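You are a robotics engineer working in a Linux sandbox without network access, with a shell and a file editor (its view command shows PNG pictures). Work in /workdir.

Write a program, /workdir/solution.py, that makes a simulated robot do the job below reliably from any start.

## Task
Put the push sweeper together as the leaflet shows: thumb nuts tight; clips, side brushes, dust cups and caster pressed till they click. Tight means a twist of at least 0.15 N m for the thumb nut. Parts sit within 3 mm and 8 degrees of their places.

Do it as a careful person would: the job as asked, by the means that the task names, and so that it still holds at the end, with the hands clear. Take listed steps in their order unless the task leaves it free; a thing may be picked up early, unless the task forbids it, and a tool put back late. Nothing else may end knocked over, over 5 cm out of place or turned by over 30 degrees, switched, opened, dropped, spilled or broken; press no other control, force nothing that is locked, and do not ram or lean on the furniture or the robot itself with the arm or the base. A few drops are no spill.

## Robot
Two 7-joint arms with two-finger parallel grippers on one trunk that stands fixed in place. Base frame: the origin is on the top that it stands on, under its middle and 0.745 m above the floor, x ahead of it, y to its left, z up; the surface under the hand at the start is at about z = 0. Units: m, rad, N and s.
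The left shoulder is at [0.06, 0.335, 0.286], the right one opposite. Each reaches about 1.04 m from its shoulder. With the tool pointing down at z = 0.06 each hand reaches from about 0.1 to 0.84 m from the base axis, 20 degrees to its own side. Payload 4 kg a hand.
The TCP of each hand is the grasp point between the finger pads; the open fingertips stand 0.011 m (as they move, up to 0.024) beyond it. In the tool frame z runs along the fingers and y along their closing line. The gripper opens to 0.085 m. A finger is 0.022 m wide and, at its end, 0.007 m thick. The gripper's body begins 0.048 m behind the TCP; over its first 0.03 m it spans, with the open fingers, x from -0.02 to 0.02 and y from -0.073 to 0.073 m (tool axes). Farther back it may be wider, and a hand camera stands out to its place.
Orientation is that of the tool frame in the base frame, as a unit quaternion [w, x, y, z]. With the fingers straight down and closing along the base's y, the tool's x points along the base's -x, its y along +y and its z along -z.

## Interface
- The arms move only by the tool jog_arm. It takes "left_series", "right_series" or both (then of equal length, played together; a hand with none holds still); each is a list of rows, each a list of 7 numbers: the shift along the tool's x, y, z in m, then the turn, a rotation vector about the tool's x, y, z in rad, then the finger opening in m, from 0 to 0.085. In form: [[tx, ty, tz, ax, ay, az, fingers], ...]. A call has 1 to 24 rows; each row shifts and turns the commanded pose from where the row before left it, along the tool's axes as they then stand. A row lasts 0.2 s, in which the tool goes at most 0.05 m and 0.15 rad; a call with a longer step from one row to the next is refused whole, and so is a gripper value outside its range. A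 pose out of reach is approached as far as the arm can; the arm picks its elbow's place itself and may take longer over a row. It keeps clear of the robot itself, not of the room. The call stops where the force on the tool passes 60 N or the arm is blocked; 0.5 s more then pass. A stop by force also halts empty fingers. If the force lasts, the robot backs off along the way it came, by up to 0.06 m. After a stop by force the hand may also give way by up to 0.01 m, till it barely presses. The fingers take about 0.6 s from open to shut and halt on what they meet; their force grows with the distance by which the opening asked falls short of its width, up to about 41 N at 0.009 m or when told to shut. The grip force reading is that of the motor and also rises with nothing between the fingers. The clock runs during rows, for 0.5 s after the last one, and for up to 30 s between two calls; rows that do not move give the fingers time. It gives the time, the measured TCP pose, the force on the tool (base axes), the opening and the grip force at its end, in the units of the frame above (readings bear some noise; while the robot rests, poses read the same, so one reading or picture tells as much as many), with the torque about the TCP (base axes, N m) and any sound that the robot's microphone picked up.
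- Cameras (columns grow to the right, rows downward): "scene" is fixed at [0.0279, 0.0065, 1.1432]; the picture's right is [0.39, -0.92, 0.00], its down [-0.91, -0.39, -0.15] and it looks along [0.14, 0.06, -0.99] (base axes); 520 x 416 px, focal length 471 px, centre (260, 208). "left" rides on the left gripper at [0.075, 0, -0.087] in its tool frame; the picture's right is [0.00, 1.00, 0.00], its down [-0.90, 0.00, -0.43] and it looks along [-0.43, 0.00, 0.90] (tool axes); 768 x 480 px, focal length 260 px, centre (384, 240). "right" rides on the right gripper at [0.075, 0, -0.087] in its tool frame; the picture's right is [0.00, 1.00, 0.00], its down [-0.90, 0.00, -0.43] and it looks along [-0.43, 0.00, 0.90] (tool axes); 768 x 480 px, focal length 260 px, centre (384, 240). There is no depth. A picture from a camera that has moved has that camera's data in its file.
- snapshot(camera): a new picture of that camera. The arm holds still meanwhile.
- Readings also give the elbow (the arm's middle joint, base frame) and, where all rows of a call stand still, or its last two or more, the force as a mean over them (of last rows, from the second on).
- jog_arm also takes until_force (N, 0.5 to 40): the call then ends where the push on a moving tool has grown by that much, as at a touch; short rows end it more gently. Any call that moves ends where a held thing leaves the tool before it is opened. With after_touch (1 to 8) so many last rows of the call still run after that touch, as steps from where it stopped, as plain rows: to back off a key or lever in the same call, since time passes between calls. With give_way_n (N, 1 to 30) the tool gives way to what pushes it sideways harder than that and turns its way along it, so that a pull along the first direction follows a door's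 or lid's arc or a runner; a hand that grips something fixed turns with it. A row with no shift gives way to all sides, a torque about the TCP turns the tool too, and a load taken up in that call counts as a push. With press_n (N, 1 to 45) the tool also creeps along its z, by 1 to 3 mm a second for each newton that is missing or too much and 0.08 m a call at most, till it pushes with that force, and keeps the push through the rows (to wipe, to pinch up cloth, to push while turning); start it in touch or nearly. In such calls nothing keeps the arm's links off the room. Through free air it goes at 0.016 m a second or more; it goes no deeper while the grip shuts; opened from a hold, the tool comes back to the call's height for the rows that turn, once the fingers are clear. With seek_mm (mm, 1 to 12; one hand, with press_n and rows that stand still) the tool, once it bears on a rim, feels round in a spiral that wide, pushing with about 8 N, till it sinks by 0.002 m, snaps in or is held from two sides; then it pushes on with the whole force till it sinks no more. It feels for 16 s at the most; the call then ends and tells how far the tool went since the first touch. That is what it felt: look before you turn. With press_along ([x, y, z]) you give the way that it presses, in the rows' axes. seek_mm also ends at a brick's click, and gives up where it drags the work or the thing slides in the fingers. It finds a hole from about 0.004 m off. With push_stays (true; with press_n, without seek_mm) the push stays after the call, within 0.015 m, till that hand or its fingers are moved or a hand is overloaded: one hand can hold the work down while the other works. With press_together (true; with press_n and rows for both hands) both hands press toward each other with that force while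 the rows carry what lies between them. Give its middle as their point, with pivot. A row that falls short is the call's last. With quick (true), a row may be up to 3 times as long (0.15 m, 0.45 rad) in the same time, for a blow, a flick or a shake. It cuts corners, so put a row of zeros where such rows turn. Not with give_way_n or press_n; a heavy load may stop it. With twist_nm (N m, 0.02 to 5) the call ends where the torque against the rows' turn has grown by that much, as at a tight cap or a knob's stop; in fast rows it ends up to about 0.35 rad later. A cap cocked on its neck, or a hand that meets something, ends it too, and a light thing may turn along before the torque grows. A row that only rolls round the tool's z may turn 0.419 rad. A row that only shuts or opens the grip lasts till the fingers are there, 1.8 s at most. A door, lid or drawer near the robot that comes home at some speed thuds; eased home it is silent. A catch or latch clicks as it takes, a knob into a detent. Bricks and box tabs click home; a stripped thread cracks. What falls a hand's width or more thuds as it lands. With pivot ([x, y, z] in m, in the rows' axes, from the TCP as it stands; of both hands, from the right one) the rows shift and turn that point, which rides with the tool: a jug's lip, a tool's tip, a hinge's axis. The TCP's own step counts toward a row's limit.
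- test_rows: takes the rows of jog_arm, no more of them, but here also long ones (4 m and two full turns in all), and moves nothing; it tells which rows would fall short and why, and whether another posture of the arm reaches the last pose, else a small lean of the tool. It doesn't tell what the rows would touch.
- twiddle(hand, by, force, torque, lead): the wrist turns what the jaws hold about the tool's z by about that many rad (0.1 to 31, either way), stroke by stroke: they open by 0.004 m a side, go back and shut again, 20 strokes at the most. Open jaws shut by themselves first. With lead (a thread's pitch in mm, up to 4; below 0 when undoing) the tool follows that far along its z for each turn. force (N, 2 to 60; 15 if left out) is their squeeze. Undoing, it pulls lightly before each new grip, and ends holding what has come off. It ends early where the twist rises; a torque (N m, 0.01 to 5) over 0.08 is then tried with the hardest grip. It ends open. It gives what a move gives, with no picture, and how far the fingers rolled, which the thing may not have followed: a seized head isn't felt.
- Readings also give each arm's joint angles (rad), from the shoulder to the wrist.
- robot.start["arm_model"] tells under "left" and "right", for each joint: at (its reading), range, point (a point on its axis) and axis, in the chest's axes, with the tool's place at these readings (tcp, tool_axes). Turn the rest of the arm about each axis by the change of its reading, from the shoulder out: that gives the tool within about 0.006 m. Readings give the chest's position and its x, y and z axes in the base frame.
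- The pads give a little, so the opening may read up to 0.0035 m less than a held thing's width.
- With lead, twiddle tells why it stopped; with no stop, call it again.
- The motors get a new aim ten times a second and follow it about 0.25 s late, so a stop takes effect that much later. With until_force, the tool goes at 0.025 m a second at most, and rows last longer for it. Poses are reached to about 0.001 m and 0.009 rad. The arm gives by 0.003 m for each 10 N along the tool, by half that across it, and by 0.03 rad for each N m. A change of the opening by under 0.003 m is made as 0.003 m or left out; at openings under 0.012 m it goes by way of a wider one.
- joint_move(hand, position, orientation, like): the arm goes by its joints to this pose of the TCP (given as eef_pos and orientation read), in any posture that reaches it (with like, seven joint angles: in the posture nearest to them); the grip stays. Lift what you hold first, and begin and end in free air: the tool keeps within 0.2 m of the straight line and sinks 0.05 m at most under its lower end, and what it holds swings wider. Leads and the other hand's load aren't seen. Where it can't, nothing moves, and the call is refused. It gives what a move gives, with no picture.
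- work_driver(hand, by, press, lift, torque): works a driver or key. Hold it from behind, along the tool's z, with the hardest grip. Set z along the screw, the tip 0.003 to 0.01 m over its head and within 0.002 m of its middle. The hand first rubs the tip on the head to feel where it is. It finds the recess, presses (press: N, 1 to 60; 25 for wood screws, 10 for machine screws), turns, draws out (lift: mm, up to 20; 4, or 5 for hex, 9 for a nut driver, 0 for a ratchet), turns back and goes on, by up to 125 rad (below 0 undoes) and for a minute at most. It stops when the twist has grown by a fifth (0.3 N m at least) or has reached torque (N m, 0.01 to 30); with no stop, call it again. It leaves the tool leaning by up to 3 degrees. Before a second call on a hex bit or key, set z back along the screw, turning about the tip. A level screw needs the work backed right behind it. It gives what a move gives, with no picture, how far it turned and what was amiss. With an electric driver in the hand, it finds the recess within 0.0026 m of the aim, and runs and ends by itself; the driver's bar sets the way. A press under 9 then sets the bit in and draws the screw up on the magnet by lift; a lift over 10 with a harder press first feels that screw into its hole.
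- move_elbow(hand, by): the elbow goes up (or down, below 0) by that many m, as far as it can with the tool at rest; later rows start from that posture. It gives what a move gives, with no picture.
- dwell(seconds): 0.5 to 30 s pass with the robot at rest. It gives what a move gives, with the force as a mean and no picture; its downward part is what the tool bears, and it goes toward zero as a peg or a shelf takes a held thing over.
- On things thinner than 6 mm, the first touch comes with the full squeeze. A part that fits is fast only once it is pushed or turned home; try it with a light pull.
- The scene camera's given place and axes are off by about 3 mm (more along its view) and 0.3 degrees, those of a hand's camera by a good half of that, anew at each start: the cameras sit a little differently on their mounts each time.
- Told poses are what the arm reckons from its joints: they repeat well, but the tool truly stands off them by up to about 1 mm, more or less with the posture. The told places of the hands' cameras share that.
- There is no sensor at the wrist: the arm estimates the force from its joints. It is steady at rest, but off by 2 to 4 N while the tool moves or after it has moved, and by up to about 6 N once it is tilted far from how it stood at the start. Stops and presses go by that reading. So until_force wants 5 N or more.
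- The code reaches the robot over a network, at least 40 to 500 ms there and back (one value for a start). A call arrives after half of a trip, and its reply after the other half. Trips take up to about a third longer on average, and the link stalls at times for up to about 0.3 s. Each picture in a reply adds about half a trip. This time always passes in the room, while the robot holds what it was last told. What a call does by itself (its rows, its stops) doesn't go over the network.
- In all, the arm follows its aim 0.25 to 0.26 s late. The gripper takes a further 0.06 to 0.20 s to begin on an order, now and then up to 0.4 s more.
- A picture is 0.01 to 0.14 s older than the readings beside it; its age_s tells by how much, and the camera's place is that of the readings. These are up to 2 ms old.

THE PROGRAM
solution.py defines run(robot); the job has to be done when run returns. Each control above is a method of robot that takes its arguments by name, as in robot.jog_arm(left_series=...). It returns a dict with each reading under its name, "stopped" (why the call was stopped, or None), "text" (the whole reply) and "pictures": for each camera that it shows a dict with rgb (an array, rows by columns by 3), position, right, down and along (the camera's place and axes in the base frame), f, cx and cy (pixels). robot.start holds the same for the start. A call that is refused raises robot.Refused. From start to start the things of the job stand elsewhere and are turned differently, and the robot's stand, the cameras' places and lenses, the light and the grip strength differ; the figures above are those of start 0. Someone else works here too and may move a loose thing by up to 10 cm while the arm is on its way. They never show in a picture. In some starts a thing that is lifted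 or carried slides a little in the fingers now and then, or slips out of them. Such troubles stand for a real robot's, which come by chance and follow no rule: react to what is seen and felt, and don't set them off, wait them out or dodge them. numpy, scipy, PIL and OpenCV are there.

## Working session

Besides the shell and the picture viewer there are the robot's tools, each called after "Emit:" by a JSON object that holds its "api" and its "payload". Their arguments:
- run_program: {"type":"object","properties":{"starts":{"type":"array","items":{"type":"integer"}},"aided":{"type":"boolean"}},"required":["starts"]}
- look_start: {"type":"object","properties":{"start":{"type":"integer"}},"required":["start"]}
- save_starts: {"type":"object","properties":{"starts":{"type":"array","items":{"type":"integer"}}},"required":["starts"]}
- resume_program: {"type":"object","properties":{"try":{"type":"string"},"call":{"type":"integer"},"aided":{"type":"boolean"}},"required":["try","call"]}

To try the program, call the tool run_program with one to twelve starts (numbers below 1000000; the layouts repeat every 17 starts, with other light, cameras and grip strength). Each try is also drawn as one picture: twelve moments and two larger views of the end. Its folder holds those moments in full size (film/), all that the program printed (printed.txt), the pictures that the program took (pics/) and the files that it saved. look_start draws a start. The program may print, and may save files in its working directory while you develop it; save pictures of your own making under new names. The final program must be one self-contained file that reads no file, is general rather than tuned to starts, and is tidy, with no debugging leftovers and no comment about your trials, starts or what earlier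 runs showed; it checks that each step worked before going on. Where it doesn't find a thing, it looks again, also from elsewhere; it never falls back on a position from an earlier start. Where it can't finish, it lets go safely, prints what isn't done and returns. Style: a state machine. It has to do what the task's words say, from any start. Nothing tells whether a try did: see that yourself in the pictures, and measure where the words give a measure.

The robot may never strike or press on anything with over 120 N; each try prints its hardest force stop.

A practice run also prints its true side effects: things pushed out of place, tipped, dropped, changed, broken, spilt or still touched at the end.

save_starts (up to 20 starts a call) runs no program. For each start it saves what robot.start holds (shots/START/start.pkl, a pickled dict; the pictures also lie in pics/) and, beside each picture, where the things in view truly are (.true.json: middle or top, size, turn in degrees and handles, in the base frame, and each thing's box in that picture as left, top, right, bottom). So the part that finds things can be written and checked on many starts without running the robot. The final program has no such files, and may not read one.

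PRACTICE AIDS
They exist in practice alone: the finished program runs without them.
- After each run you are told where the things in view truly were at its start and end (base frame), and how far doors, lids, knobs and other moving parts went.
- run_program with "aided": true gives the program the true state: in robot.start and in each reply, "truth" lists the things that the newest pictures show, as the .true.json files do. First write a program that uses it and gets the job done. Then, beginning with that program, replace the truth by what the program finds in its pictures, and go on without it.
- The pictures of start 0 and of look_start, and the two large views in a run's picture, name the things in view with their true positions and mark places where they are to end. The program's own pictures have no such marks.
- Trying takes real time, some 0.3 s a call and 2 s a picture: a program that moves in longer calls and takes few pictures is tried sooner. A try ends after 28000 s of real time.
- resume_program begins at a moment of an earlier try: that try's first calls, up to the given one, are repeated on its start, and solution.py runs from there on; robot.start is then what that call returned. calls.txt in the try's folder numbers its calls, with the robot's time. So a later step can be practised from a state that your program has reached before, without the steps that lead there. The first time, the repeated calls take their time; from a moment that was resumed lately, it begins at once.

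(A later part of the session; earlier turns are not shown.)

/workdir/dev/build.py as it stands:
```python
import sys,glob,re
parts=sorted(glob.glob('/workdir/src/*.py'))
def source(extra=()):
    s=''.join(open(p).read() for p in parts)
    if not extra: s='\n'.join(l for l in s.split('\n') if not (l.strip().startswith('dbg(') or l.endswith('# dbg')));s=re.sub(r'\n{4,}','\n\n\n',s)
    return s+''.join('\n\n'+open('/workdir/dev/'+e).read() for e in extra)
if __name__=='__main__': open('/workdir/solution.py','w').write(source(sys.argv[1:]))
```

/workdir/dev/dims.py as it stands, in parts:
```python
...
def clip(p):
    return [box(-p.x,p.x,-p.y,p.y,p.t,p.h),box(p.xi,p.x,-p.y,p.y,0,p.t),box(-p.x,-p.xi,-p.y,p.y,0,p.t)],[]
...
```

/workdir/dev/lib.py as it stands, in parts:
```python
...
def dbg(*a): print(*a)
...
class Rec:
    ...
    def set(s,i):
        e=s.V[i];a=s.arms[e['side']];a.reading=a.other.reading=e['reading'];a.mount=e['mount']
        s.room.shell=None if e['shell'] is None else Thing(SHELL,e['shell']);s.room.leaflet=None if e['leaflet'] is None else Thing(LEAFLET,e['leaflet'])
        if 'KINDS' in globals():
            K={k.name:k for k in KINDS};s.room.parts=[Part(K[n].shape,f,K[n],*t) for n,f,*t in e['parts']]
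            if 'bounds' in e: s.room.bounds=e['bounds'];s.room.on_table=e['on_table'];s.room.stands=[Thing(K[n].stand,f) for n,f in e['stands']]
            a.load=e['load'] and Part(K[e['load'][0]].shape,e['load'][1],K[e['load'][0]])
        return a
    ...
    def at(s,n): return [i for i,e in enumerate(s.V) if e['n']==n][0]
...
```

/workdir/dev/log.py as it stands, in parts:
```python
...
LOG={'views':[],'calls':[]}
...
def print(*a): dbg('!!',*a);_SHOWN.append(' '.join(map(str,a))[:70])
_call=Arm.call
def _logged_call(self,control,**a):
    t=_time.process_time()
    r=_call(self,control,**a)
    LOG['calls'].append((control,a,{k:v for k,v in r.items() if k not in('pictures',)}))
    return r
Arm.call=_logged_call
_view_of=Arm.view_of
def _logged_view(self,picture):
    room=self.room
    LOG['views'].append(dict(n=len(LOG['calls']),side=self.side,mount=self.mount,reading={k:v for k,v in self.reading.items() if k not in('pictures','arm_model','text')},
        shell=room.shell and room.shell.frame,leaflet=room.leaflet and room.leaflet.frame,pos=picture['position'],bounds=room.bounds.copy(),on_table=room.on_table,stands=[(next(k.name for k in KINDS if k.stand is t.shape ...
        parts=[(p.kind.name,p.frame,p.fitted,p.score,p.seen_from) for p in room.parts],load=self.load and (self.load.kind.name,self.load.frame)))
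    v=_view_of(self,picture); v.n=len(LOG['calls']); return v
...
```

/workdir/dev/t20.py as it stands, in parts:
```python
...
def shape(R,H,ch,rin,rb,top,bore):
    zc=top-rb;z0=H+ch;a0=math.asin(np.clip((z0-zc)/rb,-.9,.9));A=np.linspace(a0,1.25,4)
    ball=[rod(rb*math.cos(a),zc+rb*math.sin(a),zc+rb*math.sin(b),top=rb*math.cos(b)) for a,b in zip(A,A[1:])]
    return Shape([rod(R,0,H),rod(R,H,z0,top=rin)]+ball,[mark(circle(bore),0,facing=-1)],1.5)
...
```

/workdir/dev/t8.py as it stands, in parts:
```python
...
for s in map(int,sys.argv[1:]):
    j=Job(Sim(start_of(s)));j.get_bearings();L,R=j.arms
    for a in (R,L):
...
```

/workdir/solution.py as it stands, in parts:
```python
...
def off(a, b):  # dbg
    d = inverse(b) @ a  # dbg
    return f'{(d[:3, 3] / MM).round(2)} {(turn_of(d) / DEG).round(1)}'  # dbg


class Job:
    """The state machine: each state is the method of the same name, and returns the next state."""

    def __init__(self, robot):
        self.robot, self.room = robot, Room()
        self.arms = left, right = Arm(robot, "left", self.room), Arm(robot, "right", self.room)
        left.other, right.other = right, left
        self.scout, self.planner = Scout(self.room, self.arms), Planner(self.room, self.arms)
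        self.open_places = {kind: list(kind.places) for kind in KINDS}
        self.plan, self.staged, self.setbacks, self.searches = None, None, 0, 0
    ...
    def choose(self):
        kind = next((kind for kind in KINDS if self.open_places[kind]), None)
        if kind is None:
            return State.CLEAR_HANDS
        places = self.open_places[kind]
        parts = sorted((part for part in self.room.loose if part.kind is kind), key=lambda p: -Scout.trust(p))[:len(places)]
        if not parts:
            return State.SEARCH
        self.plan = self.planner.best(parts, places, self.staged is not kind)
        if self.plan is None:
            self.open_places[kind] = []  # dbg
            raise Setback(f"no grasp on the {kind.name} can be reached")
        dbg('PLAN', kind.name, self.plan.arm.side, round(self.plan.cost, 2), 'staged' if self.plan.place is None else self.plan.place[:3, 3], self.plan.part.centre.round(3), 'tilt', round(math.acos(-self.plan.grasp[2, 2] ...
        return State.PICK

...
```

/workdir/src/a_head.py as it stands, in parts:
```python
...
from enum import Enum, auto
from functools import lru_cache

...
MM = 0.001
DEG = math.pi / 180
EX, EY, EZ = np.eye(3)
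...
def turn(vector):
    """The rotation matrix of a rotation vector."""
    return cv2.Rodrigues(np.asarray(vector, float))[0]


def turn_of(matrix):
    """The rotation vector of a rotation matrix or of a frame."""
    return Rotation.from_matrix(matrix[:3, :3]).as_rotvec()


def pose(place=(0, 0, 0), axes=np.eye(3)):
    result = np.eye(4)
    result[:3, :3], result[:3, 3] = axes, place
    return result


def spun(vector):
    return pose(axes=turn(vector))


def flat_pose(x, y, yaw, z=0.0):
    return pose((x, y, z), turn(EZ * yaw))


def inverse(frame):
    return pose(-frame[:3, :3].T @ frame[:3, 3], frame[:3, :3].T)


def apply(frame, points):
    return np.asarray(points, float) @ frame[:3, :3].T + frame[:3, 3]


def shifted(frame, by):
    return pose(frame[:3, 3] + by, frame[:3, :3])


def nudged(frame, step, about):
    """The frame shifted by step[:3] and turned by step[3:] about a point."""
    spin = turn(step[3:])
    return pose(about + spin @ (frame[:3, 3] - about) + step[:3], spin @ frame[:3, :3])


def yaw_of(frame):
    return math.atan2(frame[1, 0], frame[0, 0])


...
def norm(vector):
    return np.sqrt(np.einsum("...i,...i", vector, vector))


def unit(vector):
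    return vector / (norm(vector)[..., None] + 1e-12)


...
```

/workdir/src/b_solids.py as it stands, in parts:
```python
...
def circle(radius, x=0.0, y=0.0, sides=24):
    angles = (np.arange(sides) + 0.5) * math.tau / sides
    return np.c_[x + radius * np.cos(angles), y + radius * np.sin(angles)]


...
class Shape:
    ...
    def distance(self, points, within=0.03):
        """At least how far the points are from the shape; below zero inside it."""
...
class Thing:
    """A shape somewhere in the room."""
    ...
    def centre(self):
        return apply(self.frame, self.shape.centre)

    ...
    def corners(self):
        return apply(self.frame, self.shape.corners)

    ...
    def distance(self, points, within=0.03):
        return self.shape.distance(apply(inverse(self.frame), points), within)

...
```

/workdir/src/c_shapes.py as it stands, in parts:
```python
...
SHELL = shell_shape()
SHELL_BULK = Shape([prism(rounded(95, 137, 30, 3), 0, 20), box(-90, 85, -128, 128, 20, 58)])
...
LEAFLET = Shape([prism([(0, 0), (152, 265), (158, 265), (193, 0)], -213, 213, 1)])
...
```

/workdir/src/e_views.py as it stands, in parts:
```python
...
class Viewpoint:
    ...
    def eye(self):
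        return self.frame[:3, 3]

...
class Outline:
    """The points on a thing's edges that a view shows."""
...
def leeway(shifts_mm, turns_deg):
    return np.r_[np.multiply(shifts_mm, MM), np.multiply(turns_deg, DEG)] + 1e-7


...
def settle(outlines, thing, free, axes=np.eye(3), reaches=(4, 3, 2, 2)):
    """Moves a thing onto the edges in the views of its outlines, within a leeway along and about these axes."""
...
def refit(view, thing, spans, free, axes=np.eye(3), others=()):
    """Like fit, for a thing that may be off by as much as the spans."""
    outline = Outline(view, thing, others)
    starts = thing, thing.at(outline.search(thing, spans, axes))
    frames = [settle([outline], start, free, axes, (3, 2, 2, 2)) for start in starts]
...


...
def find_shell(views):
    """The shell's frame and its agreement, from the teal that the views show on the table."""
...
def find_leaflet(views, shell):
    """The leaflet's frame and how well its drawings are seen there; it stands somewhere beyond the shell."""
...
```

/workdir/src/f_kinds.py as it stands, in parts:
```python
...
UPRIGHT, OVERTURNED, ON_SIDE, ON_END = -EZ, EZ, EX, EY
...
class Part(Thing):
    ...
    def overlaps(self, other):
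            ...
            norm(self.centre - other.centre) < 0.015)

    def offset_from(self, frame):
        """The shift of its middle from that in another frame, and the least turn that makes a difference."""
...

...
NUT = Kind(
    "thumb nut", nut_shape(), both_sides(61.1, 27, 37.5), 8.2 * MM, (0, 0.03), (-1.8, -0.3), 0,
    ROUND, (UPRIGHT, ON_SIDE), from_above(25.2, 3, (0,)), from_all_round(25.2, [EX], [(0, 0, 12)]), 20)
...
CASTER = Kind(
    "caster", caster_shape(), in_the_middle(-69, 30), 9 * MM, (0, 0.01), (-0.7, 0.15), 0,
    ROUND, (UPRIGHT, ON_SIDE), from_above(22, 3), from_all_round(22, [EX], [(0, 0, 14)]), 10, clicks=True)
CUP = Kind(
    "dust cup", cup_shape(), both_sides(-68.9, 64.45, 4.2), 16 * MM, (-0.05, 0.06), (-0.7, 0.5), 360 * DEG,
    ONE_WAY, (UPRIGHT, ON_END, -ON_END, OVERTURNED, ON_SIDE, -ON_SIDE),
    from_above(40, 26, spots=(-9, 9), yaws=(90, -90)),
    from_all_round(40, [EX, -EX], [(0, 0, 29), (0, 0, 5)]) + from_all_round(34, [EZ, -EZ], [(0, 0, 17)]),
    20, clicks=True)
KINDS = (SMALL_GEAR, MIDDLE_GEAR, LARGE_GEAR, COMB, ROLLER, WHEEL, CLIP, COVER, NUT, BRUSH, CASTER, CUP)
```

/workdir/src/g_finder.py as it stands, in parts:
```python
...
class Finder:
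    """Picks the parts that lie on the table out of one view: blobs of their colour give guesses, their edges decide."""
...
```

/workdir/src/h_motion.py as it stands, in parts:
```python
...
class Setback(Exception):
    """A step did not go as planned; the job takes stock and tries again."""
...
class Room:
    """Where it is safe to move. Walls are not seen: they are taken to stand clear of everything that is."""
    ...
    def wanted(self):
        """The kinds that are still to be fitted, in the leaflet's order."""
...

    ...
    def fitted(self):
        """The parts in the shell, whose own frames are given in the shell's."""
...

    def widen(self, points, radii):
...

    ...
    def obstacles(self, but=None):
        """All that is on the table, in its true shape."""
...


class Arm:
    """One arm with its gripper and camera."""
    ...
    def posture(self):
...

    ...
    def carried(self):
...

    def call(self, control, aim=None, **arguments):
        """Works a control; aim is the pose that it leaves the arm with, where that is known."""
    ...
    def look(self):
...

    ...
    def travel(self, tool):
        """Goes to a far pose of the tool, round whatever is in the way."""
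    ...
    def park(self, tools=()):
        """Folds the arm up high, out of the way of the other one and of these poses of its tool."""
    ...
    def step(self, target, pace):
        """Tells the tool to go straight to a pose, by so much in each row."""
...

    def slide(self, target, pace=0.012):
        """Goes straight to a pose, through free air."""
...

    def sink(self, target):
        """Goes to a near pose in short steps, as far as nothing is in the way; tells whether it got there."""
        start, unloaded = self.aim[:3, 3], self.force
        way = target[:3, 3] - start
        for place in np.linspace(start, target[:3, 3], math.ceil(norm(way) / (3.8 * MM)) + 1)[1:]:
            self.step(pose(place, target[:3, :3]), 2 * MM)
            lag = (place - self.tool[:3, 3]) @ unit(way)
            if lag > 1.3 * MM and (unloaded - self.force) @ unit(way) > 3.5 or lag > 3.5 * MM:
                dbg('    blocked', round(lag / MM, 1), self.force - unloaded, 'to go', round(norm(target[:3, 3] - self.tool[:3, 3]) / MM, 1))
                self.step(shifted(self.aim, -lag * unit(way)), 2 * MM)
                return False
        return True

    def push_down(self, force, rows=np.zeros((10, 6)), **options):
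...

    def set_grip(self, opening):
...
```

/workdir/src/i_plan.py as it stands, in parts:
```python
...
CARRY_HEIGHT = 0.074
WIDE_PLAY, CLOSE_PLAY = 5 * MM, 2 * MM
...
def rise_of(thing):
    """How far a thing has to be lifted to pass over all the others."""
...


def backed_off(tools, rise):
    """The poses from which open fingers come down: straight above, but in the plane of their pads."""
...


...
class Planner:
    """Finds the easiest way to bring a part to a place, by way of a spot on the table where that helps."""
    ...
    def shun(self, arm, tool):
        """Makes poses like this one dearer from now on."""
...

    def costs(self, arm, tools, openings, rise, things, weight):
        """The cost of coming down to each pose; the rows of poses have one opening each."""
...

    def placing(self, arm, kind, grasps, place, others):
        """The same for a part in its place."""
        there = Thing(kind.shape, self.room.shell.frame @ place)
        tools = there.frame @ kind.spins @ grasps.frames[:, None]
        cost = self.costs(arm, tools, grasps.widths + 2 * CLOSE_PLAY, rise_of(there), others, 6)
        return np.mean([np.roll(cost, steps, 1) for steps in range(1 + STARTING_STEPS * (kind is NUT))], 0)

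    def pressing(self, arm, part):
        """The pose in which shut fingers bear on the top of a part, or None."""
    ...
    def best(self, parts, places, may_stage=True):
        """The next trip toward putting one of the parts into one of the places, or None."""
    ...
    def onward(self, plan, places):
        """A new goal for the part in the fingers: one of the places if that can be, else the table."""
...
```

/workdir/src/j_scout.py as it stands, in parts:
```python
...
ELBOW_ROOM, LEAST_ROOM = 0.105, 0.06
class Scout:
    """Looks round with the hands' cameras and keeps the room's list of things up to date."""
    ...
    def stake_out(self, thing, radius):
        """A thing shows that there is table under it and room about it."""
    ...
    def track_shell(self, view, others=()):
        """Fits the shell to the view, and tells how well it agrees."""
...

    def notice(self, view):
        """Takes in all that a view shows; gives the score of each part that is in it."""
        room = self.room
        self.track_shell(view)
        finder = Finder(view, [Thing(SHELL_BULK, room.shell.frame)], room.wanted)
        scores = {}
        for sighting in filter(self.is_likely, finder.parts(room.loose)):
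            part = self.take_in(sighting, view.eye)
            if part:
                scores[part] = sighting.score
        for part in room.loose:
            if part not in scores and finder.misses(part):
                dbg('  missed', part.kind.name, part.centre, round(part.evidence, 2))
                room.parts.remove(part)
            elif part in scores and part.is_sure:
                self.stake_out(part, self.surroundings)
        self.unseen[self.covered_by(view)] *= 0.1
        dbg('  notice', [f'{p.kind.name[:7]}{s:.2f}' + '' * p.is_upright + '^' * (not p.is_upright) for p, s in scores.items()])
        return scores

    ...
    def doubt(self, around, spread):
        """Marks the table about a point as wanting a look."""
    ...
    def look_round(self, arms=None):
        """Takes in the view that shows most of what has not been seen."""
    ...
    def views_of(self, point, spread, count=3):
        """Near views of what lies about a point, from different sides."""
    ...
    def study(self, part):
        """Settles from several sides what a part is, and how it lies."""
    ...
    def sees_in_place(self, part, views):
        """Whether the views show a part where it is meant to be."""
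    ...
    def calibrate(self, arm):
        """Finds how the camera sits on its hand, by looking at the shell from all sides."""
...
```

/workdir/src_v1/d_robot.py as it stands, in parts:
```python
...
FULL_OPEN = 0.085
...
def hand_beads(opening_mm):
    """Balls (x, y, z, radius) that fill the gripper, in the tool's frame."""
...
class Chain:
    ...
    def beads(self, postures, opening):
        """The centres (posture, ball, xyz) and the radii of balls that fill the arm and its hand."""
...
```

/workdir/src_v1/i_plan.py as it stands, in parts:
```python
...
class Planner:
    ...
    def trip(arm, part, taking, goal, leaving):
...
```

```bash
cd /workdir && python - <<'E'
def sub(path, old, new, count=1):
    s=open(path).read(); assert old in s, (path, old[:60]); open(path,'w').write(s.replace(old,new,count))
sub('src/h_motion.py','''    def sink(self, target):
        """Goes to a near pose in short steps, as far as nothing is in the way; tells whether it got there."""
        start, unloaded = self.aim[:3, 3], self.force
        way = target[:3, 3] - start
        for place in np.linspace(start, target[:3, 3], math.ceil(norm(way) / (3.8 * MM)) + 1)[1:]:
            self.step(pose(place, target[:3, :3]), 2 * MM)
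            lag = (place - self.tool[:3, 3]) @ unit(way)
            if lag > 1.3 * MM and (unloaded - self.force) @ unit(way) > 3.5 or lag > 3.5 * MM:
                dbg('    blocked', round(lag / MM, 1), self.force - unloaded, 'to go', round(norm(target[:3, 3] - self.tool[:3, 3]) / MM, 1))
                self.step(shifted(self.aim, -lag * unit(way)), 2 * MM)
                return False
        return True
''','''    def sink(self, target, up=EZ):
        """Comes down to a pose in short steps, as far as nothing is in the way; tells whether it got there."""
        unloaded, depth = self.force, (self.aim[:3, 3] - target[:3, 3]) @ up
        for height in np.linspace(depth, 0, max(math.ceil(depth / (3.8 * MM)), 1) + 1)[1:]:
            self.step(shifted(target, up * height), 2 * MM)
            lag = (self.tool[:3, 3] - self.aim[:3, 3]) @ up
            if lag > 1.3 * MM and (self.force - unloaded) @ up > 3.5 or lag > 3.5 * MM:
                dbg('    blocked', round(lag / MM, 1), self.force - unloaded, 'to go', round(norm(target[:3, 3] - self.tool[:3, 3]) / MM, 1))
                self.step(shifted(self.aim, up * lag), 2 * MM)
                return False
        return True
''')
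sub('src/j_scout.py','''    def notice(self, view):
        """Takes in all that a view shows; gives the score of each part that is in it."""
        room = self.room
        self.track_shell(view)
        finder = Finder(view, [Thing(SHELL_BULK, room.shell.frame)], room.wanted)''','''    def notice(self, view, held=()):
        """Takes in all that a view shows; gives the score of each part that is in it."""
        room = self.room
        self.track_shell(view, held)
        finder = Finder(view, [Thing(SHELL_BULK, room.shell.frame), *held], room.wanted)''')
sub('src/i_plan.py','''    def placing(self, arm''','''    def can_take(self, plan):
        """Whether the planned grasp is still free."""
        part, opening = plan.part, np.array([plan.width + 2 * plan.play])
        return math.isfinite(self.costs(plan.arm, (part.frame @ plan.grasp)[None, None], opening, rise_of(part),
                                        self.room.obstacles(part) + [part], 0)[0, 0])

    def placing(self, arm''')
sub('src/a_head.py','from functools import lru_cache','from functools import lru_cache, partial')
E
cat > src/k_job.py <<'E'


# ---------------------------------------------------------------- the job

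class State(Enum):
    GET_BEARINGS = auto()
    SURVEY = auto()
    CHOOSE = auto()
    SEARCH = auto()
    APPROACH = auto()
    GRASP = auto()
    SET_ASIDE = auto()
    ALIGN = auto()
    INSERT = auto()
    SCREW_DOWN = auto()
    TIGHTEN = auto()
    RELEASE = auto()
    CHECK = auto()
    PRESS = auto()
    RECORD = auto()
    RECOVER = auto()
    CLEAR_HANDS = auto()
    DONE = auto()


PATIENCE = 70                   # rounds of the state machine that one part may take
AIMS = np.insert(np.vstack([np.zeros((2, 2)), circle(1.7, sides=6), circle(3.3, sides=10)]), 2, 0, 1) * MM
PITCH, TIGHT = 1.0 * MM, 0.22


def off(a, b):  # dbg
    d = inverse(b) @ a  # dbg
    return f'{(d[:3, 3] / MM).round(2)} {(turn_of(d) / DEG).round(1)}'  # dbg


class Job:
    """The state machine: each state is the method of the same name, and returns the next state."""

    def __init__(self, robot):
        self.robot, self.room = robot, Room()
        self.arms = left, right = Arm(robot, "left", self.room), Arm(robot, "right", self.room)
        left.other, right.other = right, left
        self.scout, self.planner = Scout(self.room, self.arms), Planner(self.room, self.arms)
        self.begin_afresh()

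    def begin_afresh(self):
        """Forgets what concerned only the part just fitted."""
        self.plan, self.setback, self.staged = None, None, False
        self.rounds, self.troubles = 0, 0
        self.last_place, self.leads = None, []

    def run(self):
        state = State.GET_BEARINGS
        while state is not State.DONE:
            dbg(state.name, self.arms[0].reading['time'])
            try:
                state = getattr(self, state.name.lower())()
            except Setback as setback:
                print(f"{state.name}: {setback}")
                self.setback, self.troubles, self.rounds = setback, self.troubles + 1, self.rounds + 2
                state = State.RECOVER if self.rounds < PATIENCE + 12 else State.DONE
        left = [f"{kind.name} ({len(self.room.open_places[kind])})" for kind in self.room.wanted]
        print("not done: " + ", ".join(left) if left else "the sweeper is put together")

    @property
    def arm(self):
        return self.plan.arm

    @property
    def kind(self):
        return self.plan.part.kind

    @property
    def placed(self):
        """The part as it will be at the end of its trip."""
        plan = self.plan
        return Part(plan.part.shape, plan.goal if plan.place is None else self.room.shell.frame @ plan.goal, self.kind)

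    def seat(self, above=0.0):
        """The tool's pose when the part is so far above the end of its trip."""
        return shifted(self.placed.frame @ self.plan.grasp, EZ * above)

    def gap(self):
        return self.arm.tool[2, 3] - self.seat()[2, 3]

    # ---- finding things

    def get_bearings(self):
        room = self.room
        for arm in self.arms:
            centres, radii = arm.chain.beads(arm.posture[None], FULL_OPEN)
            room.widen(centres[0], radii)
            room.widen(arm.chain.shoulder, 0.1)
        room.widen(np.zeros(3), 0.2)
        if self.troubles:
            for arm in self.arms:
                arm.slide(arm.aim @ spun(EY * 0.15 * self.troubles * (-1) ** self.troubles))
        views = [arm.look() for arm in self.arms]
        shell, agreement = find_shell(views)
        leaflet, legibility = find_leaflet(views, shell)
        dbg('  bearings', round(agreement, 2), round(legibility, 2))
        if agreement < 0.2:
            raise Setback("the shell is not in sight")
        room.shell, room.leaflet = Thing(SHELL, shell), Thing(LEAFLET, leaflet)
        room.widen(room.leaflet.corners, 0)
        self.scout.stake_out(room.shell, ELBOW_ROOM)
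        self.scout.doubt(room.shell.centre, 0.5)
        for arm in self.arms:
            arm.slide(shifted(arm.aim, EZ * (0.38 - arm.aim[2, 3])), 0.03)
        return State.SURVEY

    def survey(self):
        room, scout = self.room, self.scout
        for arm in self.arms:
            if not arm.calibrated:
                for view in scout.calibrate(arm):
                    scout.notice(view)
                for _ in range(3):
                    scout.look_round([arm])
        for _ in range(6):
            if all(sum(part.kind is kind and part.evidence > 0.2 for part in room.loose) >= len(kind.places) for kind in KINDS):
                break
            scout.look_round()
        scout.surroundings = LEAST_ROOM
        dbg([(p.kind.name, round(p.evidence, 2)) for p in sorted(self.room.parts, key=lambda p: KINDS.index(p.kind))])
        return State.CHOOSE

    def choose(self):
        room, self.plan = self.room, None
        self.rounds += 1
        if not room.wanted or self.rounds > PATIENCE:
            return State.CLEAR_HANDS
        kind = room.wanted[0]
        places = room.open_places[kind]
        parts = sorted((part for part in room.loose if part.kind is kind and part.is_sure),
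                       key=lambda part: -part.trust - max(part.evidence, part.studied))[:len(places)]
        if len(parts) < len(places):
            return State.SEARCH
        for part in parts:
            if not part.studied and (kind is CASTER or not part.is_upright or self.troubles > 1):
                self.scout.study(part)
                return State.CHOOSE
        self.plan, self.leads = self.planner.best(parts, places, not self.staged), []
        if self.plan is None or self.plan.cost > 5:
            for part in parts:
                self.scout.stake_out(part, ELBOW_ROOM)
            self.plan = self.planner.best(parts, places, not self.staged)
        if self.plan is None:
            for part in parts:
                part.studied = False
            raise Setback(f"no grasp on the {kind.name} can be reached")
        dbg('PLAN', kind.name, self.plan.arm.side, round(self.plan.cost, 2), 'staged' if self.plan.place is None else self.plan.place[:3, 3], self.plan.part.centre.round(3), 'w', round(self.plan.width / MM, 1), 'lean', round(math.acos(np.clip(-(self.plan.part.frame @ self.plan.grasp)[2, 2], -1, 1)) / DEG), round(math.acos(np.clip(-self.seat()[2, 2], -1, 1)) / DEG))
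        return State.APPROACH

    def search(self):
        """One step in the search for a part: at doubtful sightings, where it last was, then everywhere."""
        room, scout, kind, last = self.room, self.scout, self.room.wanted[0], self.last_place
        unsure = [part for part in room.loose if part.kind is kind and not part.is_sure
                  and not any(other.kind is kind and other.overlaps(part) for other in scout.dismissed)]
        likely = [part for part in unsure if part.evidence > 0.12 or len(self.leads) == 1]
        if likely:
            scout.study(max(likely, key=lambda part: part.evidence))
            return State.CHOOSE
        if not self.leads:
            if last is not None:
                in_shell = Thing(SHELL_BULK, room.shell.frame).distance(last[None] * (1, 1, 0))[0] < 0.02
                scout.doubt(last, 0.15)
                self.leads += [scout.look_round] * (0 if in_shell else 2) + [partial(scout.rummage, kind, last, 0.08)]
            self.leads += [scout.look_round] * 3 + [partial(scout.rummage, kind, room.shell.centre, 0.14)]
            self.leads += [partial(scout.doubt, room.shell.centre, 0.7)] + [scout.look_round] * 8 + [scout.dismissed.clear]
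        self.leads.pop(0)()
        return State.CHOOSE

    # ---- taking a part

    def approach(self):
        arm, part, planned = self.arm, self.plan.part, self.plan.part.frame
        hover = backed_off(planned @ self.plan.grasp, rise_of(part))
        arm.other.park([hover, self.seat(0.05)])
        arm.grip = FULL_OPEN
        arm.travel(hover)
        arm.set_grip(FULL_OPEN)
        self.last_place = part.centre
        score = self.scout.notice(arm.look()).get(part, 0)
        if not part.studied and score < part.kind.doubt + 0.1:
            part.evidence = min(part.evidence, 0.3)
        is_there = part in self.room.parts and part.is_sure
        dbg('  seen', round(score, 2), is_there, off(part.frame, planned))
        is_as_planned = norm(apply(planned, part.shape.centre) - part.centre) < 0.012 and (
            norm(turn_of(part.frame @ inverse(planned))) < 20 * DEG)
        return State.GRASP if is_there and is_as_planned and self.planner.can_take(self.plan) else State.CHOOSE

    def grasp(self):
        plan, arm, part, room = self.plan, self.arm, self.plan.part, self.room
        arm.grip = min(plan.width + 2 * plan.play, FULL_OPEN)
        arm.slide(backed_off(part.frame @ plan.grasp, 0.03))
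        free = leeway((1, 1, 1), (3, 3, 3)) if part.askew else leeway((20, 20, 0.4), (0, 0, 20))
        frame, agreement = refit(arm.look(), part, leeway((3, 3, 0), (0, 0, 3)) * (not part.askew), free,
                                 others=[room.shell] + room.fitted)
        dbg('  close', round(agreement, 2), off(frame, part.frame))
        part.evidence, part.studied = 0.3, False
        if agreement < 0.45 * part.score:
            raise Setback(f"the {part.kind.name} is no longer where it was")
        target = frame @ plan.grasp
        if not arm.sink(target, unit((backed_off(target, 1) - target)[:3, 3])):
            raise Setback(f"the fingers met something on their way to the {part.kind.name}")
        arm.set_grip(0)
        missed = inverse(arm.tool) @ target
        dbg('  width', round(arm.opening / MM, 1), 'missed', off(target, arm.tool), arm.force)
        if abs(arm.opening - plan.width) > 2 * MM + 0.03 * plan.width:
            raise Setback(f"the fingers don't find the {part.kind.name} as it was seen")
        plan.grasp = plan.grasp @ inverse(pose(missed[:3, 3] * (1, 0, 1), turn(turn_of(missed) * EY)))
        room.parts.remove(part)
        room.stands += [part.stand] * bool(part.stand)
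        arm.load, arm.heard_click, plan.width = Part(part.shape, inverse(plan.grasp), part.kind), False, arm.opening
        arm.slide(shifted(arm.aim, EZ * rise_of(part)))
        return State.SET_ASIDE if plan.place is None else State.ALIGN

    def follow_load(self, view, least_gain=0.12):
        """Takes note if the view shows clearly that the part has slid or turned between the pads."""
        arm, load = self.arm, self.arm.carried
        across = arm.tool[:3, 1]
        up = unit(EZ - across * across[2])
        axes, outline = np.c_[np.cross(across, up), across, up], Outline(view, load)
        stayed = outline.agreement(settle([outline], load, leeway((0.3, 0.3, 0.1), (0.3, 0.3, 1)), axes, (2, 2)))
        choices = [refit(view, load, leeway((along, 0, down), (0, 14, 0)), leeway((along + 0.2, 0.2, down + 0.2), (0.3, 8, 0.5)), axes)
                   for along, down in ((0, 8), (5, 0))]
        choices = [(agreement - 0.06 * order, frame) for order, (frame, agreement) in enumerate(choices)
                   if load.at(frame).centre[2] < load.centre[2] + MM]
        agreement, frame = max(choices, key=lambda choice: choice[0], default=(0, load.frame))
        shift, twist = load.offset_from(frame)
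        dbg('  load', round(stayed, 2), round(agreement, 2), ((load.at(frame).centre - load.centre) @ axes / MM).round(1), round(twist / DEG, 1), round(arm.opening / MM, 1))
        if agreement > stayed + least_gain and (shift > 1.2 * MM or twist > 3 * DEG):
            dbg('  SLID')
            arm.load.frame = inverse(arm.tool) @ frame
            self.plan.grasp = inverse(arm.load.frame)
            return True
        return False

    def carry_on(self, places):
        """Finds a new goal for the part in the fingers."""
        plan = self.planner.onward(self.plan, places)
        self.plan = plan or replace(self.plan, goal=self.plan.part.frame, place=None)
        return State.SET_ASIDE if self.plan.place is None else State.ALIGN

    def set_aside(self):
        arm, part = self.arm, self.placed
        arm.other.park([arm.tool, self.seat(0.05)])
        arm.travel(self.seat(rise_of(part)))
        view = arm.look()
        has_slid = self.follow_load(view)
        self.scout.notice(view, [arm.carried])
        if self.rounds < PATIENCE and (has_slid or any(other.overlaps(part) for other in self.room.loose if other.is_sure)):
            self.rounds += 4
            return self.carry_on([])
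        arm.slide(self.seat(0.015))
        arm.sink(self.seat(0.5 * MM))
        part.evidence, self.last_place, self.staged = 0.25, part.centre, True
        self.room.parts.append(part)
        self.let_go(WIDE_PLAY)
        self.scout.notice(arm.look())
        return State.CHOOSE

    def let_go(self, play):
        arm = self.arm
        arm.load = None
        arm.set_grip(max(arm.opening, self.plan.width + 2 * play))
        arm.slide(backed_off(arm.aim, max(CARRY_HEIGHT + 0.025 - arm.aim[2, 3], 0.03)), 0.008)
        arm.set_grip(FULL_OPEN)

    # ---- fitting it

    def sight(self, least_gain=0.12):
        """Looks at the shell and the held part; tells whether either is far from where it was taken to be."""
        view, before = self.arm.look(), self.seat()
        self.follow_load(view, least_gain)
        agreement = self.scout.track_shell(view, [self.arm.carried])
        dbg('  shell', round(agreement, 2), off(self.seat(), before))
        if agreement < 0.35:
            raise Setback("the shell doesn't show where it should be")
        return norm(self.seat()[:3, 3] - before[:3, 3]) > 0.012 or norm(turn_of(self.seat() @ inverse(before))) > 5 * DEG

    def align(self):
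        if self.carry_on([self.plan.place]) is State.SET_ASIDE:
            return State.SET_ASIDE
        arm, high = self.arm, rise_of(self.placed)
        arm.other.park([arm.tool, self.seat(0.05)])
        arm.travel(self.seat(high))
        if not self.sight():
            arm.slide(self.seat(self.kind.entry + 4 * MM))
            if not self.sight():
                return State.INSERT
            arm.slide(shifted(arm.aim, EZ * (high - self.gap())))
        self.rounds += 4
        return State.ALIGN if self.rounds < PATIENCE else self.carry_on([])

    def insert(self):
        arm, kind = self.arm, self.kind
        low = kind.entry - 3 * MM if kind is NUT else 1.3 * MM
        enough = kind.entry + 1.2 * MM if kind is NUT else kind.entry / 2 if kind.clicks else 2.8 * MM
        for attempt, aim in enumerate(AIMS):
            if attempt:
                arm.slide(shifted(arm.aim, EZ * (kind.entry + 4 * MM - self.gap())), 4 * MM)
                self.sight(0.05)
                arm.slide(shifted(self.seat(kind.entry + 3 * MM), aim), 4 * MM)
            target = shifted(self.seat(low), aim)
            arm.sink(target)
            for share in (0.25, -0.25, 0.5) if kind.downs[0] is UPRIGHT and kind.name.endswith("gear") else ():
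                if enough < self.gap() < kind.entry - 4 * MM:
                    arm.sink(nudged(target, np.r_[0, 0, 0, EZ * share * kind.period], self.placed.centre))
            dbg('  insert', attempt, 'gap', round(self.gap() / MM, 1), ((arm.tool[:3, 3] - self.seat()[:3, 3]) @ self.room.shell.frame[:3, :2] / MM).round(1), arm.force)
            if self.gap() < enough:
                break
        else:
            raise Setback(f"the {kind.name} doesn't go into its place")
        for force in (18, 30) * kind.clicks:
            if not arm.heard_click:
                arm.push_down(force)
                dbg('  push', force, 'gap', round(self.gap() / MM, 1), arm.force, arm.heard_click)
        return State.SCREW_DOWN if kind is NUT else State.RELEASE

    def height_of_nut(self):
        """How far the nut stands above its seat, as the camera sees it."""
        view, nut = self.arm.look(), self.placed
        nut.frame = shifted(nut.frame, EZ * np.clip(self.gap(), 0, NUT.entry))
        self.scout.track_shell(view, [nut])
        frame, agreement = refit(view, nut.at(shifted(self.placed.frame, EZ * (nut.frame[2, 3] - self.placed.frame[2, 3]))),
                                 leeway((0, 0, 4), (0, 0, 0)), leeway((0.2, 0.2, 3), (0.5, 0.5, 0)))
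        dbg('  nut', round(agreement, 2), off(frame, self.placed.frame), 'gap', round(self.gap() / MM, 1), 'shell yaw', round(yaw_of(self.room.shell.frame) / DEG, 1))
        if agreement < 0.3:
            raise Setback("the thumb nut is not on its stud")
        return frame[2, 3] - self.placed.frame[2, 3]

    def screw_down(self):
        arm = self.arm
        arm.push_down(8, np.tile(np.r_[0, 0, 0, EZ * 0.15], (20, 1)))
        dbg('  started', round(self.gap() / MM, 1), arm.force, round(arm.twist, 3))
        arm.load = None
        arm.set_grip(self.plan.width + 8 * MM)
        arm.slide(self.seat(self.gap()))
        for _ in range(8):
            arm.slide(self.seat(self.height_of_nut()))
            reply = arm.call("twiddle", hand=arm.side, by=8, force=15, torque=0.06, lead=PITCH / MM)
            arm.grip = arm.opening
            dbg('  twiddle', [l for l in reply['text'].split('\n') if not l.startswith(('left', 'right', 'chest', 'time'))], off(arm.tool, self.seat()), round(arm.twist, 3), arm.force)
            if "rose" in str(reply["stopped"]) and self.height_of_nut() < 1.5 * MM:
                return State.TIGHTEN
        raise Setback("the thumb nut doesn't run down its thread")

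    def tighten(self):
        arm = self.arm
        arm.slide(self.seat())
        slack = arm.twist
        arm.set_grip(0)
        arm.step(shifted(arm.aim, -EZ * 3.5 * MM), 2 * MM)
        dbg('  gripped', round(slack, 3), round(arm.twist, 3), arm.force)
        for _ in range(60):
            arm.step(arm.aim @ spun(EZ * 0.03), MM)
            dbg('  twist', round(arm.twist - slack, 3), off(arm.tool, self.seat()), arm.force, 'crack' in arm.reading['text'])
            if arm.twist - slack > TIGHT + 0.05:
                break
        arm.step(shifted(arm.aim, EZ * 3 * MM), 2 * MM)
        held = arm.twist
        arm.set_grip(self.plan.width + 2 * CLOSE_PLAY)
        dbg('  let go', round(held, 3), round(arm.twist, 3))
        self.height_of_nut()
        return State.RELEASE

    def release(self):
        self.let_go(CLOSE_PLAY)
        return State.CHECK

    def check(self):
        scout, view = self.scout, self.arm.look()
        scout.track_shell(view, [self.placed])
        self.last_place = self.placed.centre
        if not (scout.sees_in_place(self.placed, [view]) or self.arm.heard_click and self.kind.clicks):
            views = scout.views_of(self.placed.centre, 0.7 * self.placed.shape.radius)
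            if not scout.sees_in_place(self.placed, views):
                raise Setback(f"the {self.kind.name} doesn't sit in its place")
        return State.PRESS if self.kind.clicks and not self.arm.heard_click else State.RECORD

    def press(self):
        arm, tool = self.arm, self.planner.pressing(self.arm, self.placed)
        if tool is None:
            raise Setback(f"the top of the {self.kind.name} can't be reached")
        arm.other.park([tool])
        arm.travel(shifted(tool, EZ * 0.04))
        arm.set_grip(0)
        arm.slide(shifted(tool, EZ * 0.01))
        arm.sink(tool)
        for force in (25, 35, 45, 45):
            if not arm.heard_click:
                arm.push_down(force)
                dbg('  press', force, off(arm.tool, tool), arm.force, arm.heard_click)
        arm.slide(shifted(tool, EZ * 0.04))
        arm.set_grip(FULL_OPEN)
        if not arm.heard_click:
            raise Setback(f"the {self.kind.name} doesn't click")
        return State.RECORD

    def record(self):
        plan, room = self.plan, self.room
        room.parts.append(Part(plan.part.shape, plan.goal, self.kind, fitted=True))
        room.open_places[self.kind] = [place for place in room.open_places[self.kind] if place is not plan.place]
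        self.begin_afresh()
        return State.CHOOSE

    # ---- setbacks, and the end

    def recover(self):
        if self.room.shell is None:
            return State.GET_BEARINGS
        if self.plan:
            arm = self.arm
            if not isinstance(self.setback, Slip):
                self.planner.shun(arm, arm.tool)
            if arm.load:
                arm.step(shifted(arm.aim, EZ * max(CARRY_HEIGHT - arm.carried.corners[:, 2].min(), 0)), 8 * MM)
                return self.carry_on([])
            if isinstance(self.setback, Slip):
                self.last_place = apply(arm.tool, apply(inverse(self.plan.grasp), self.kind.shape.centre))
                if self.plan.place is not None and self.kind is not NUT and norm((self.last_place - self.placed.centre)[:2]) < 4 * MM:
                    return State.RELEASE
            self.let_go(self.plan.play)
            self.scout.notice(arm.look())
        return State.CHOOSE if all(arm.calibrated for arm in self.arms) or self.rounds > PATIENCE else State.SURVEY

    def clear_hands(self):
        for arm in self.arms:
            arm.park()
        return State.DONE


def run(robot):
    Job(robot).run()
E
python - <<'E'
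s=open('/workdir/dev/log.py').read()
s=s.replace('''def _logged_call(self,control,**a):
    t=_time.process_time()
    r=_call(self,control,**a)
    LOG['calls'].append((control,a,{k:v for k,v in r.items() if k not in('pictures',)}))
    return r
''','''def _logged_call(self,control,aim=None,**a):
    try: r=_call(self,control,aim,**a)
    except Slip: LOG['calls'].append((control,a,{k:v for k,v in self.reading.items() if k not in('pictures','arm_model')}));raise
    LOG['calls'].append((control,a,{k:v for k,v in r.items() if k not in('pictures',)}))
    for l in r['text'].split('\\n'):
        if l.startswith('heard'): dbg('   ',l)
    return r
''').replace("p.score,p.seen_from) for","p.score,p.seen_from,p.evidence,p.eyes,p.studied,p.askew) for")
s=s.replace("pos=picture['position'],","pos=picture['position'],open={k.name:len(v) for k,v in room.open_places.items()},")
open('/workdir/dev/log.py','w').write(s)
E
cat > dev/t6.py <<'E'
from lib import *
import lib;lib.dbg=lambda *a:None
# offline survey + plan of a whole job
r=Rec(sys.argv[1]);first=min(i for i,e in enumerate(r.V) if any(p[2] for p in e['parts']) or e['load'])
mounts={e['side']:e['mount'] for e in r.V[:first]};shell=r.V[first]['shell']
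vs=[r.view(i,mounts[r.V[i]['side']]) for i in range(2,min(first,16))]
room=r.room;arms=list(r.arms.values());room.shell=Thing(SHELL,shell);room.parts=[];room.stands=[]
for a in arms: a.load=None
sc=Scout(room,arms);pl=Planner(room,arms);t=time.time()
for v in vs: sc.notice(v)
print(round(time.time()-t),[(p.kind.name[:7],round(p.evidence,2)) for p in sorted(room.parts,key=lambda p:KINDS.index(p.kind))])
for kind in KINDS:
    places=list(kind.places);staged=False;n=0
    while places and n<6:
        n+=1;parts=sorted((p for p in room.loose if p.kind is kind),key=lambda p:-p.trust-p.evidence)[:len(places)]
        t=time.time();plan=parts and pl.best(parts,places,not staged)
        if not plan: print(kind.name,'NONE',len(parts));break
        T=plan.part.frame@plan.grasp;T2=(room.shell.frame if plan.place is not None else np.eye(4))@plan.goal@plan.grasp
        if plan.cost>2 or time.time()-t>3: print(kind.name,plan.arm.side,round(plan.cost,2),plan.part.centre[:2],'up',plan.part.frame[2,:3],'lean',round(math.acos(-T[2,2]*.9999)/DEG),round(math.acos(-T2[2,2]*.9999)/DEG),('STAGE',plan.goal[:2,3],plan.goal[2,:3]) if plan.place is None else '',round(time.time()-t,1))
        room.parts.remove(plan.part);room.stands+=[plan.part.stand]*bool(plan.part.stand);p=plan.part.at(plan.goal);p.fitted=plan.place is not None
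        if not p.fitted:
            up=p.frame[2,2]>math.cos((kind.rights_itself+1)*DEG)
            if up: p.frame=flat_pose(*p.frame[:2,3],yaw_of(p.frame))@kind.rests[0]
        room.parts.append(p)
        places=[q for q in places if q is not plan.place];staged=plan.place is None
E
cd dev; for s in 013_start1 013_start7; do python t6.py $s > /tmp/$s.txt 2>&1 & done; wait; cat /tmp/013_start[17].txt
```

```text
Traceback (most recent call last):
  File "/workdir/dev/t6.py", line 10, in <module>
    for v in vs: sc.notice(v)
                 ~~~~~~~~~^^^
  File "/workdir/src/j_scout.py", line 64, in notice
    dbg('  notice', [f'{p.kind.name[:7]}{s:.2f}' + '' * p.is_upright + '^' * (not p.is_upright) for p, s in scores.items()])
                                                   ~~~^~~~~~~~~~~~~~
TypeError: can't multiply sequence by non-int of type 'numpy.bool'
Traceback (most recent call last):
  File "/workdir/dev/t6.py", line 10, in <module>
    for v in vs: sc.notice(v)
                 ~~~~~~~~~^^^
  File "/workdir/src/j_scout.py", line 64, in notice
    dbg('  notice', [f'{p.kind.name[:7]}{s:.2f}' + '' * p.is_upright + '^' * (not p.is_upright) for p, s in scores.items()])
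                                                   ~~~^~~~~~~~~~~~~~
TypeError: can't multiply sequence by non-int of type 'numpy.bool'
```

```bash
cd /workdir && sed -i "s/ + '' \* p.is_upright + '^' \* (not p.is_upright)/ + '^' * (not p.is_upright)/" src/j_scout.py; cd dev; for s in 013_start1 013_start7; do python t6.py $s > /tmp/$s.txt 2>&1 & done; wait; cat /tmp/013_start[17].txt
```

```text
46 [('small g', np.float64(0.64)), ('small g', 1), ('middle ', np.float64(0.94)), ('large g', np.float64(0.38)), ('large g', 1), ('comb', np.float64(0.28)), ('roller', np.float64(0.56)), ('wheel', np.float64(0.81)), ('wheel', np.float64(0.48)), ('clip', np.float64(0.32)), ('clip', 1), ('cover', 1), ('thumb n', 1), ('thumb n', np.float64(0.11)), ('thumb n', 1), ('side br', 1), ('side br', 1), ('caster', 0.3), ('caster', np.float64(0.07)), ('caster', np.float64(0.02)), ('dust cu', 1), ('dust cu', 1)]
small gear right 3.09 [ 0.117 -0.455] up [ 0. -0.  1.] lean 30 30 ('STAGE', array([ 0.14, -0.11]), array([ 0., -0.,  1.])) 2.5
middle gear NONE 0
large gear right 0.43 [ 0.382 -0.665] up [ 0. -0.  1.] lean 1 1  3.0
roller right 2.18 [ 0.457 -0.373] up [-0.  0.  1.] lean 10 22  1.0
clip left 2.03 [ 0.291 -0.344] up [ 0. -0.  1.] lean 1 1 ('STAGE', array([0.36, 0.17]), array([-0., -0.,  1.])) 4.9
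thumb nut left 3.25 [ 0.092 -0.056] up [ 0. -0.  1.] lean 30 30 ('STAGE', array([0.14, 0.13]), array([ 0., -0.,  1.])) 5.7
side brush right 0.31 [ 0.325 -0.431] up [ 0. -0.  1.] lean 1 1  5.3
side brush right 1.64 [0.153 0.227] up [ 0. -0.  1.] lean 10 10  3.4
caster right 10.26 [0.076 0.079] up [-1.  0.  0.] lean 15 15 ('STAGE', array([0.24, 0.01]), array([-1.,  0.,  0.])) 2.7
caster left 9.22 [ 0.233 -0.001] up [-1.  0.  0.] lean 1 1 ('STAGE', array([0.38, 0.13]), array([-1.,  0.,  0.])) 4.3
caster right 4.41 [0.369 0.137] up [-1.  0.  0.] lean 30 50 ('STAGE', array([0.12, 0.09]), array([-0.174,  0.   ,  0.985])) 4.3
dust cup left 5.18 [0.26  0.095] up [0. 0. 1.] lean 1 1 ('STAGE', array([0.24, 0.07]), array([0., 0., 1.])) 11.0
dust cup left 5.17 [0.24 0.07] up [0. 0. 1.] lean 1 1 ('STAGE', array([0.24, 0.07]), array([0., 0., 1.])) 10.2
dust cup left 5.17 [0.24 0.07] up [0. 0. 1.] lean 1 1 ('STAGE', array([0.24, 0.07]), array([0., 0., 1.])) 9.1
dust cup left 5.17 [0.24 0.07] up [0. 0. 1.] lean 1 1 ('STAGE', array([0.24, 0.07]), array([0., 0., 1.])) 9.2
dust cup left 5.17 [0.24 0.07] up [0. 0. 1.] lean 1 1 ('STAGE', array([0.24, 0.07]), array([0., 0., 1.])) 9.6
dust cup left 5.17 [0.24 0.07] up [0. 0. 1.] lean 1 1 ('STAGE', array([0.24, 0.07]), array([0., 0., 1.])) 5.2
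42 [('small g', 1), ('small g', 1), ('middle ', np.float64(0.76)), ('middle ', 1), ('large g', np.float64(0.71)), ('large g', 1), ('comb', np.float64(0.39)), ('roller', np.float64(0.31)), ('wheel', np.float64(0.4)), ('wheel', np.float64(0.68)), ('clip', np.float64(0.78)), ('clip', np.float64(0.76)), ('cover', 1), ('thumb n', np.float64(0.13)), ('thumb n', 1), ('thumb n', np.float64(0.16)), ('thumb n', 1), ('thumb n', np.float64(0.01)), ('side br', 1), ('side br', np.float64(0.96)), ('caster', np.float64(0.02)), ('caster', np.float64(0.69)), ('dust cu', np.float64(0.48)), ('dust cu', np.float64(0.01)), ('dust cu', 1)]
middle gear left 5.3 [ 0.094 -0.001] up [ 0. -0.  1.] lean 45 45 ('STAGE', array([ 0.26, -0.09]), array([0., 0., 1.])) 4.0
roller right 2.51 [ 0.392 -0.125] up [-0. -0.  1.] lean 1 20  1.1
clip right 5.09 [0.005 0.252] up [0. 0. 1.] lean 45 35 ('STAGE', array([ 0.26, -0.09]), array([ 0.   , -0.174,  0.985])) 1.4
side brush left 0.37 [0.332 0.307] up [ 0. -0.  1.] lean 10 10  6.0
side brush right 3.24 [ 0.148 -0.418] up [ 0. -0.  1.] lean 45 15 ('STAGE', array([ 0.26, -0.13]), array([ 0.25 , -0.433,  0.866])) 5.3
side brush right 0.36 [ 0.259 -0.121] up [0. 0. 1.] lean 1 1  3.5
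caster left 3.61 [0.199 0.311] up [-1.  0.  0.] lean 45 35 ('STAGE', array([ 0.2 , -0.09]), array([-0.174,  0.   ,  0.985])) 3.6
dust cup left 5.29 [0.148 0.617] up [ 0. -0.  1.] lean 10 10 ('STAGE', array([0.34, 0.35]), array([0., 0., 1.])) 8.5
dust cup left 5.23 [0.34 0.35] up [0. 0. 1.] lean 10 10 ('STAGE', array([0.34, 0.35]), array([0., 0., 1.])) 11.2
dust cup left 5.22 [0.34 0.35] up [0. 0. 1.] lean 10 10 ('STAGE', array([0.34, 0.35]), array([0., 0., 1.])) 8.1
dust cup left 5.22 [0.34 0.35] up [0. 0. 1.] lean 10 10 ('STAGE', array([0.34, 0.35]), array([0., 0., 1.])) 11.3
dust cup left 5.22 [0.34 0.35] up [0. 0. 1.] lean 10 10 ('STAGE', array([0.34, 0.35]), array([0., 0., 1.])) 10.9
dust cup left 5.22 [0.34 0.35] up [0. 0. 1.] lean 10 10 ('STAGE', array([0.34, 0.35]), array([0., 0., 1.])) 11.1
```

```bash
cd /workdir/dev && cat > t24.py <<'E'
from lib import *
import lib;lib.dbg=lambda *a:None
r=Rec('013_start1');r.set(20);room=r.room;arms=list(r.arms.values())
room.parts=[Part(k.shape,p,k,True) for k in KINDS[:-1] for p in k.places]
for place in CUP.places:
  there=Thing(CUP.shape,room.shell.frame@place)
  print('place')
  for g,w in list(zip(CUP.grasps.frames,CUP.grasps.widths))[:18]:
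    T=there.frame@g;b=hand_beads(round(w/MM+4));c=apply(T,b[:,:3])
    print(round(math.acos(-T[2,2]*.99999)/DEG),g[:3,3]/MM,[(t.kind.name if isinstance(t,Part) else 'shell',round((t.distance(c)-b[:,3]).min()*1000,1),int((t.distance(c)-b[:,3]).argmin())) for t in room.obstacles() if (t.distance(c)-b[:,3]).min()<0.004])
E
python t24.py
```

```text
place
0 [-0.    -9.    48.693] [('roller', np.float64(-4.1), 48), ('clip', np.float64(1.6), 49)]
10 [-0.    -7.624 50.259] [('roller', np.float64(-3.6), 48), ('clip', np.float64(0.6), 49)]
10 [ -0.    -10.376  50.259] [('roller', np.float64(-3.6), 50), ('clip', np.float64(2.6), 49)]
20 [-0.    -6.059 51.087] [('roller', np.float64(-3.3), 48), ('clip', np.float64(-0.3), 49)]
20 [ -0.    -11.941  51.087] [('roller', np.float64(-3.3), 50), ('clip', np.float64(3.6), 48)]
30 [-0.    -4.148 51.153] [('roller', np.float64(-3.2), 48), ('clip', np.float64(-0.8), 49)]
30 [ -0.    -13.852  51.153] [('roller', np.float64(-3.2), 50), ('clip', np.float64(3.9), 48)]
45 [-0.    -0.024 49.825] [('roller', np.float64(-3.4), 48), ('clip', np.float64(-2.7), 49)]
45 [ -0.    -17.976  49.825] [('roller', np.float64(-3.5), 51), ('clip', np.float64(3.6), 61)]
0 [ 0.     9.    48.693] [('roller', np.float64(1.4), 51), ('clip', np.float64(-1.2), 49)]
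10 [ 0.    10.376 50.259] [('roller', np.float64(-0.3), 35), ('clip', np.float64(-0.4), 49)]
10 [ 0.     7.624 50.259] [('roller', np.float64(0.5), 51), ('clip', np.float64(-0.4), 51)]
20 [ 0.    11.941 51.087] [('roller', np.float64(0.3), 35), ('clip', np.float64(-0.3), 49)]
20 [ 0.     6.059 51.087] [('roller', np.float64(-0.5), 51), ('clip', np.float64(-0.3), 51)]
30 [ 0.    13.852 51.153] [('roller', np.float64(1.7), 35), ('clip', np.float64(-0.8), 49)]
30 [ 0.     4.148 51.153] [('roller', np.float64(-1.7), 51), ('clip', np.float64(-0.8), 51)]
45 [ 0.    17.976 49.825] [('roller', np.float64(3.5), 44), ('wheel', np.float64(-1.2), 53), ('clip', np.float64(-2.7), 49)]
45 [ 0.     0.024 49.825] [('roller', np.float64(-3.5), 51), ('clip', np.float64(-1.3), 51), ('clip', np.float64(3.6), 61)]
place
0 [-0.    -9.    48.693] [('roller', np.float64(1.4), 49), ('clip', np.float64(-1.2), 49)]
10 [-0.    -7.624 50.259] [('roller', np.float64(0.5), 49), ('clip', np.float64(-0.4), 49)]
10 [ -0.    -10.376  50.259] [('roller', np.float64(-0.3), 29), ('clip', np.float64(-0.4), 51)]
20 [-0.    -6.059 51.087] [('roller', np.float64(-0.5), 49), ('clip', np.float64(-0.3), 49)]
20 [ -0.    -11.941  51.087] [('roller', np.float64(0.3), 29), ('clip', np.float64(-0.3), 51)]
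30 [-0.    -4.148 51.153] [('roller', np.float64(-1.7), 49), ('clip', np.float64(-0.8), 49)]
30 [ -0.    -13.852  51.153] [('roller', np.float64(1.7), 29), ('clip', np.float64(-0.8), 51)]
45 [-0.    -0.024 49.825] [('roller', np.float64(-3.5), 49), ('clip', np.float64(-1.3), 49)]
45 [ -0.    -17.976  49.825] [('roller', np.float64(3.5), 36), ('wheel', np.float64(-1.2), 53), ('clip', np.float64(-2.7), 51)]
0 [ 0.     9.    48.693] [('roller', np.float64(-4.1), 48), ('clip', np.float64(1.6), 51)]
10 [ 0.    10.376 50.259] [('roller', np.float64(-3.6), 48), ('clip', np.float64(2.6), 51)]
10 [ 0.     7.624 50.259] [('roller', np.float64(-3.6), 50), ('clip', np.float64(0.6), 51)]
20 [ 0.    11.941 51.087] [('roller', np.float64(-3.3), 48), ('clip', np.float64(3.6), 50)]
20 [ 0.     6.059 51.087] [('roller', np.float64(-3.3), 50), ('clip', np.float64(-0.3), 51)]
30 [ 0.    13.852 51.153] [('roller', np.float64(-3.2), 48), ('clip', np.float64(3.9), 50)]
30 [ 0.     4.148 51.153] [('roller', np.float64(-3.2), 50), ('clip', np.float64(-0.8), 51)]
45 [ 0.    17.976 49.825] [('roller', np.float64(-3.5), 49)]
45 [ 0.     0.024 49.825] [('roller', np.float64(-3.4), 50), ('clip', np.float64(-2.7), 51)]
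```

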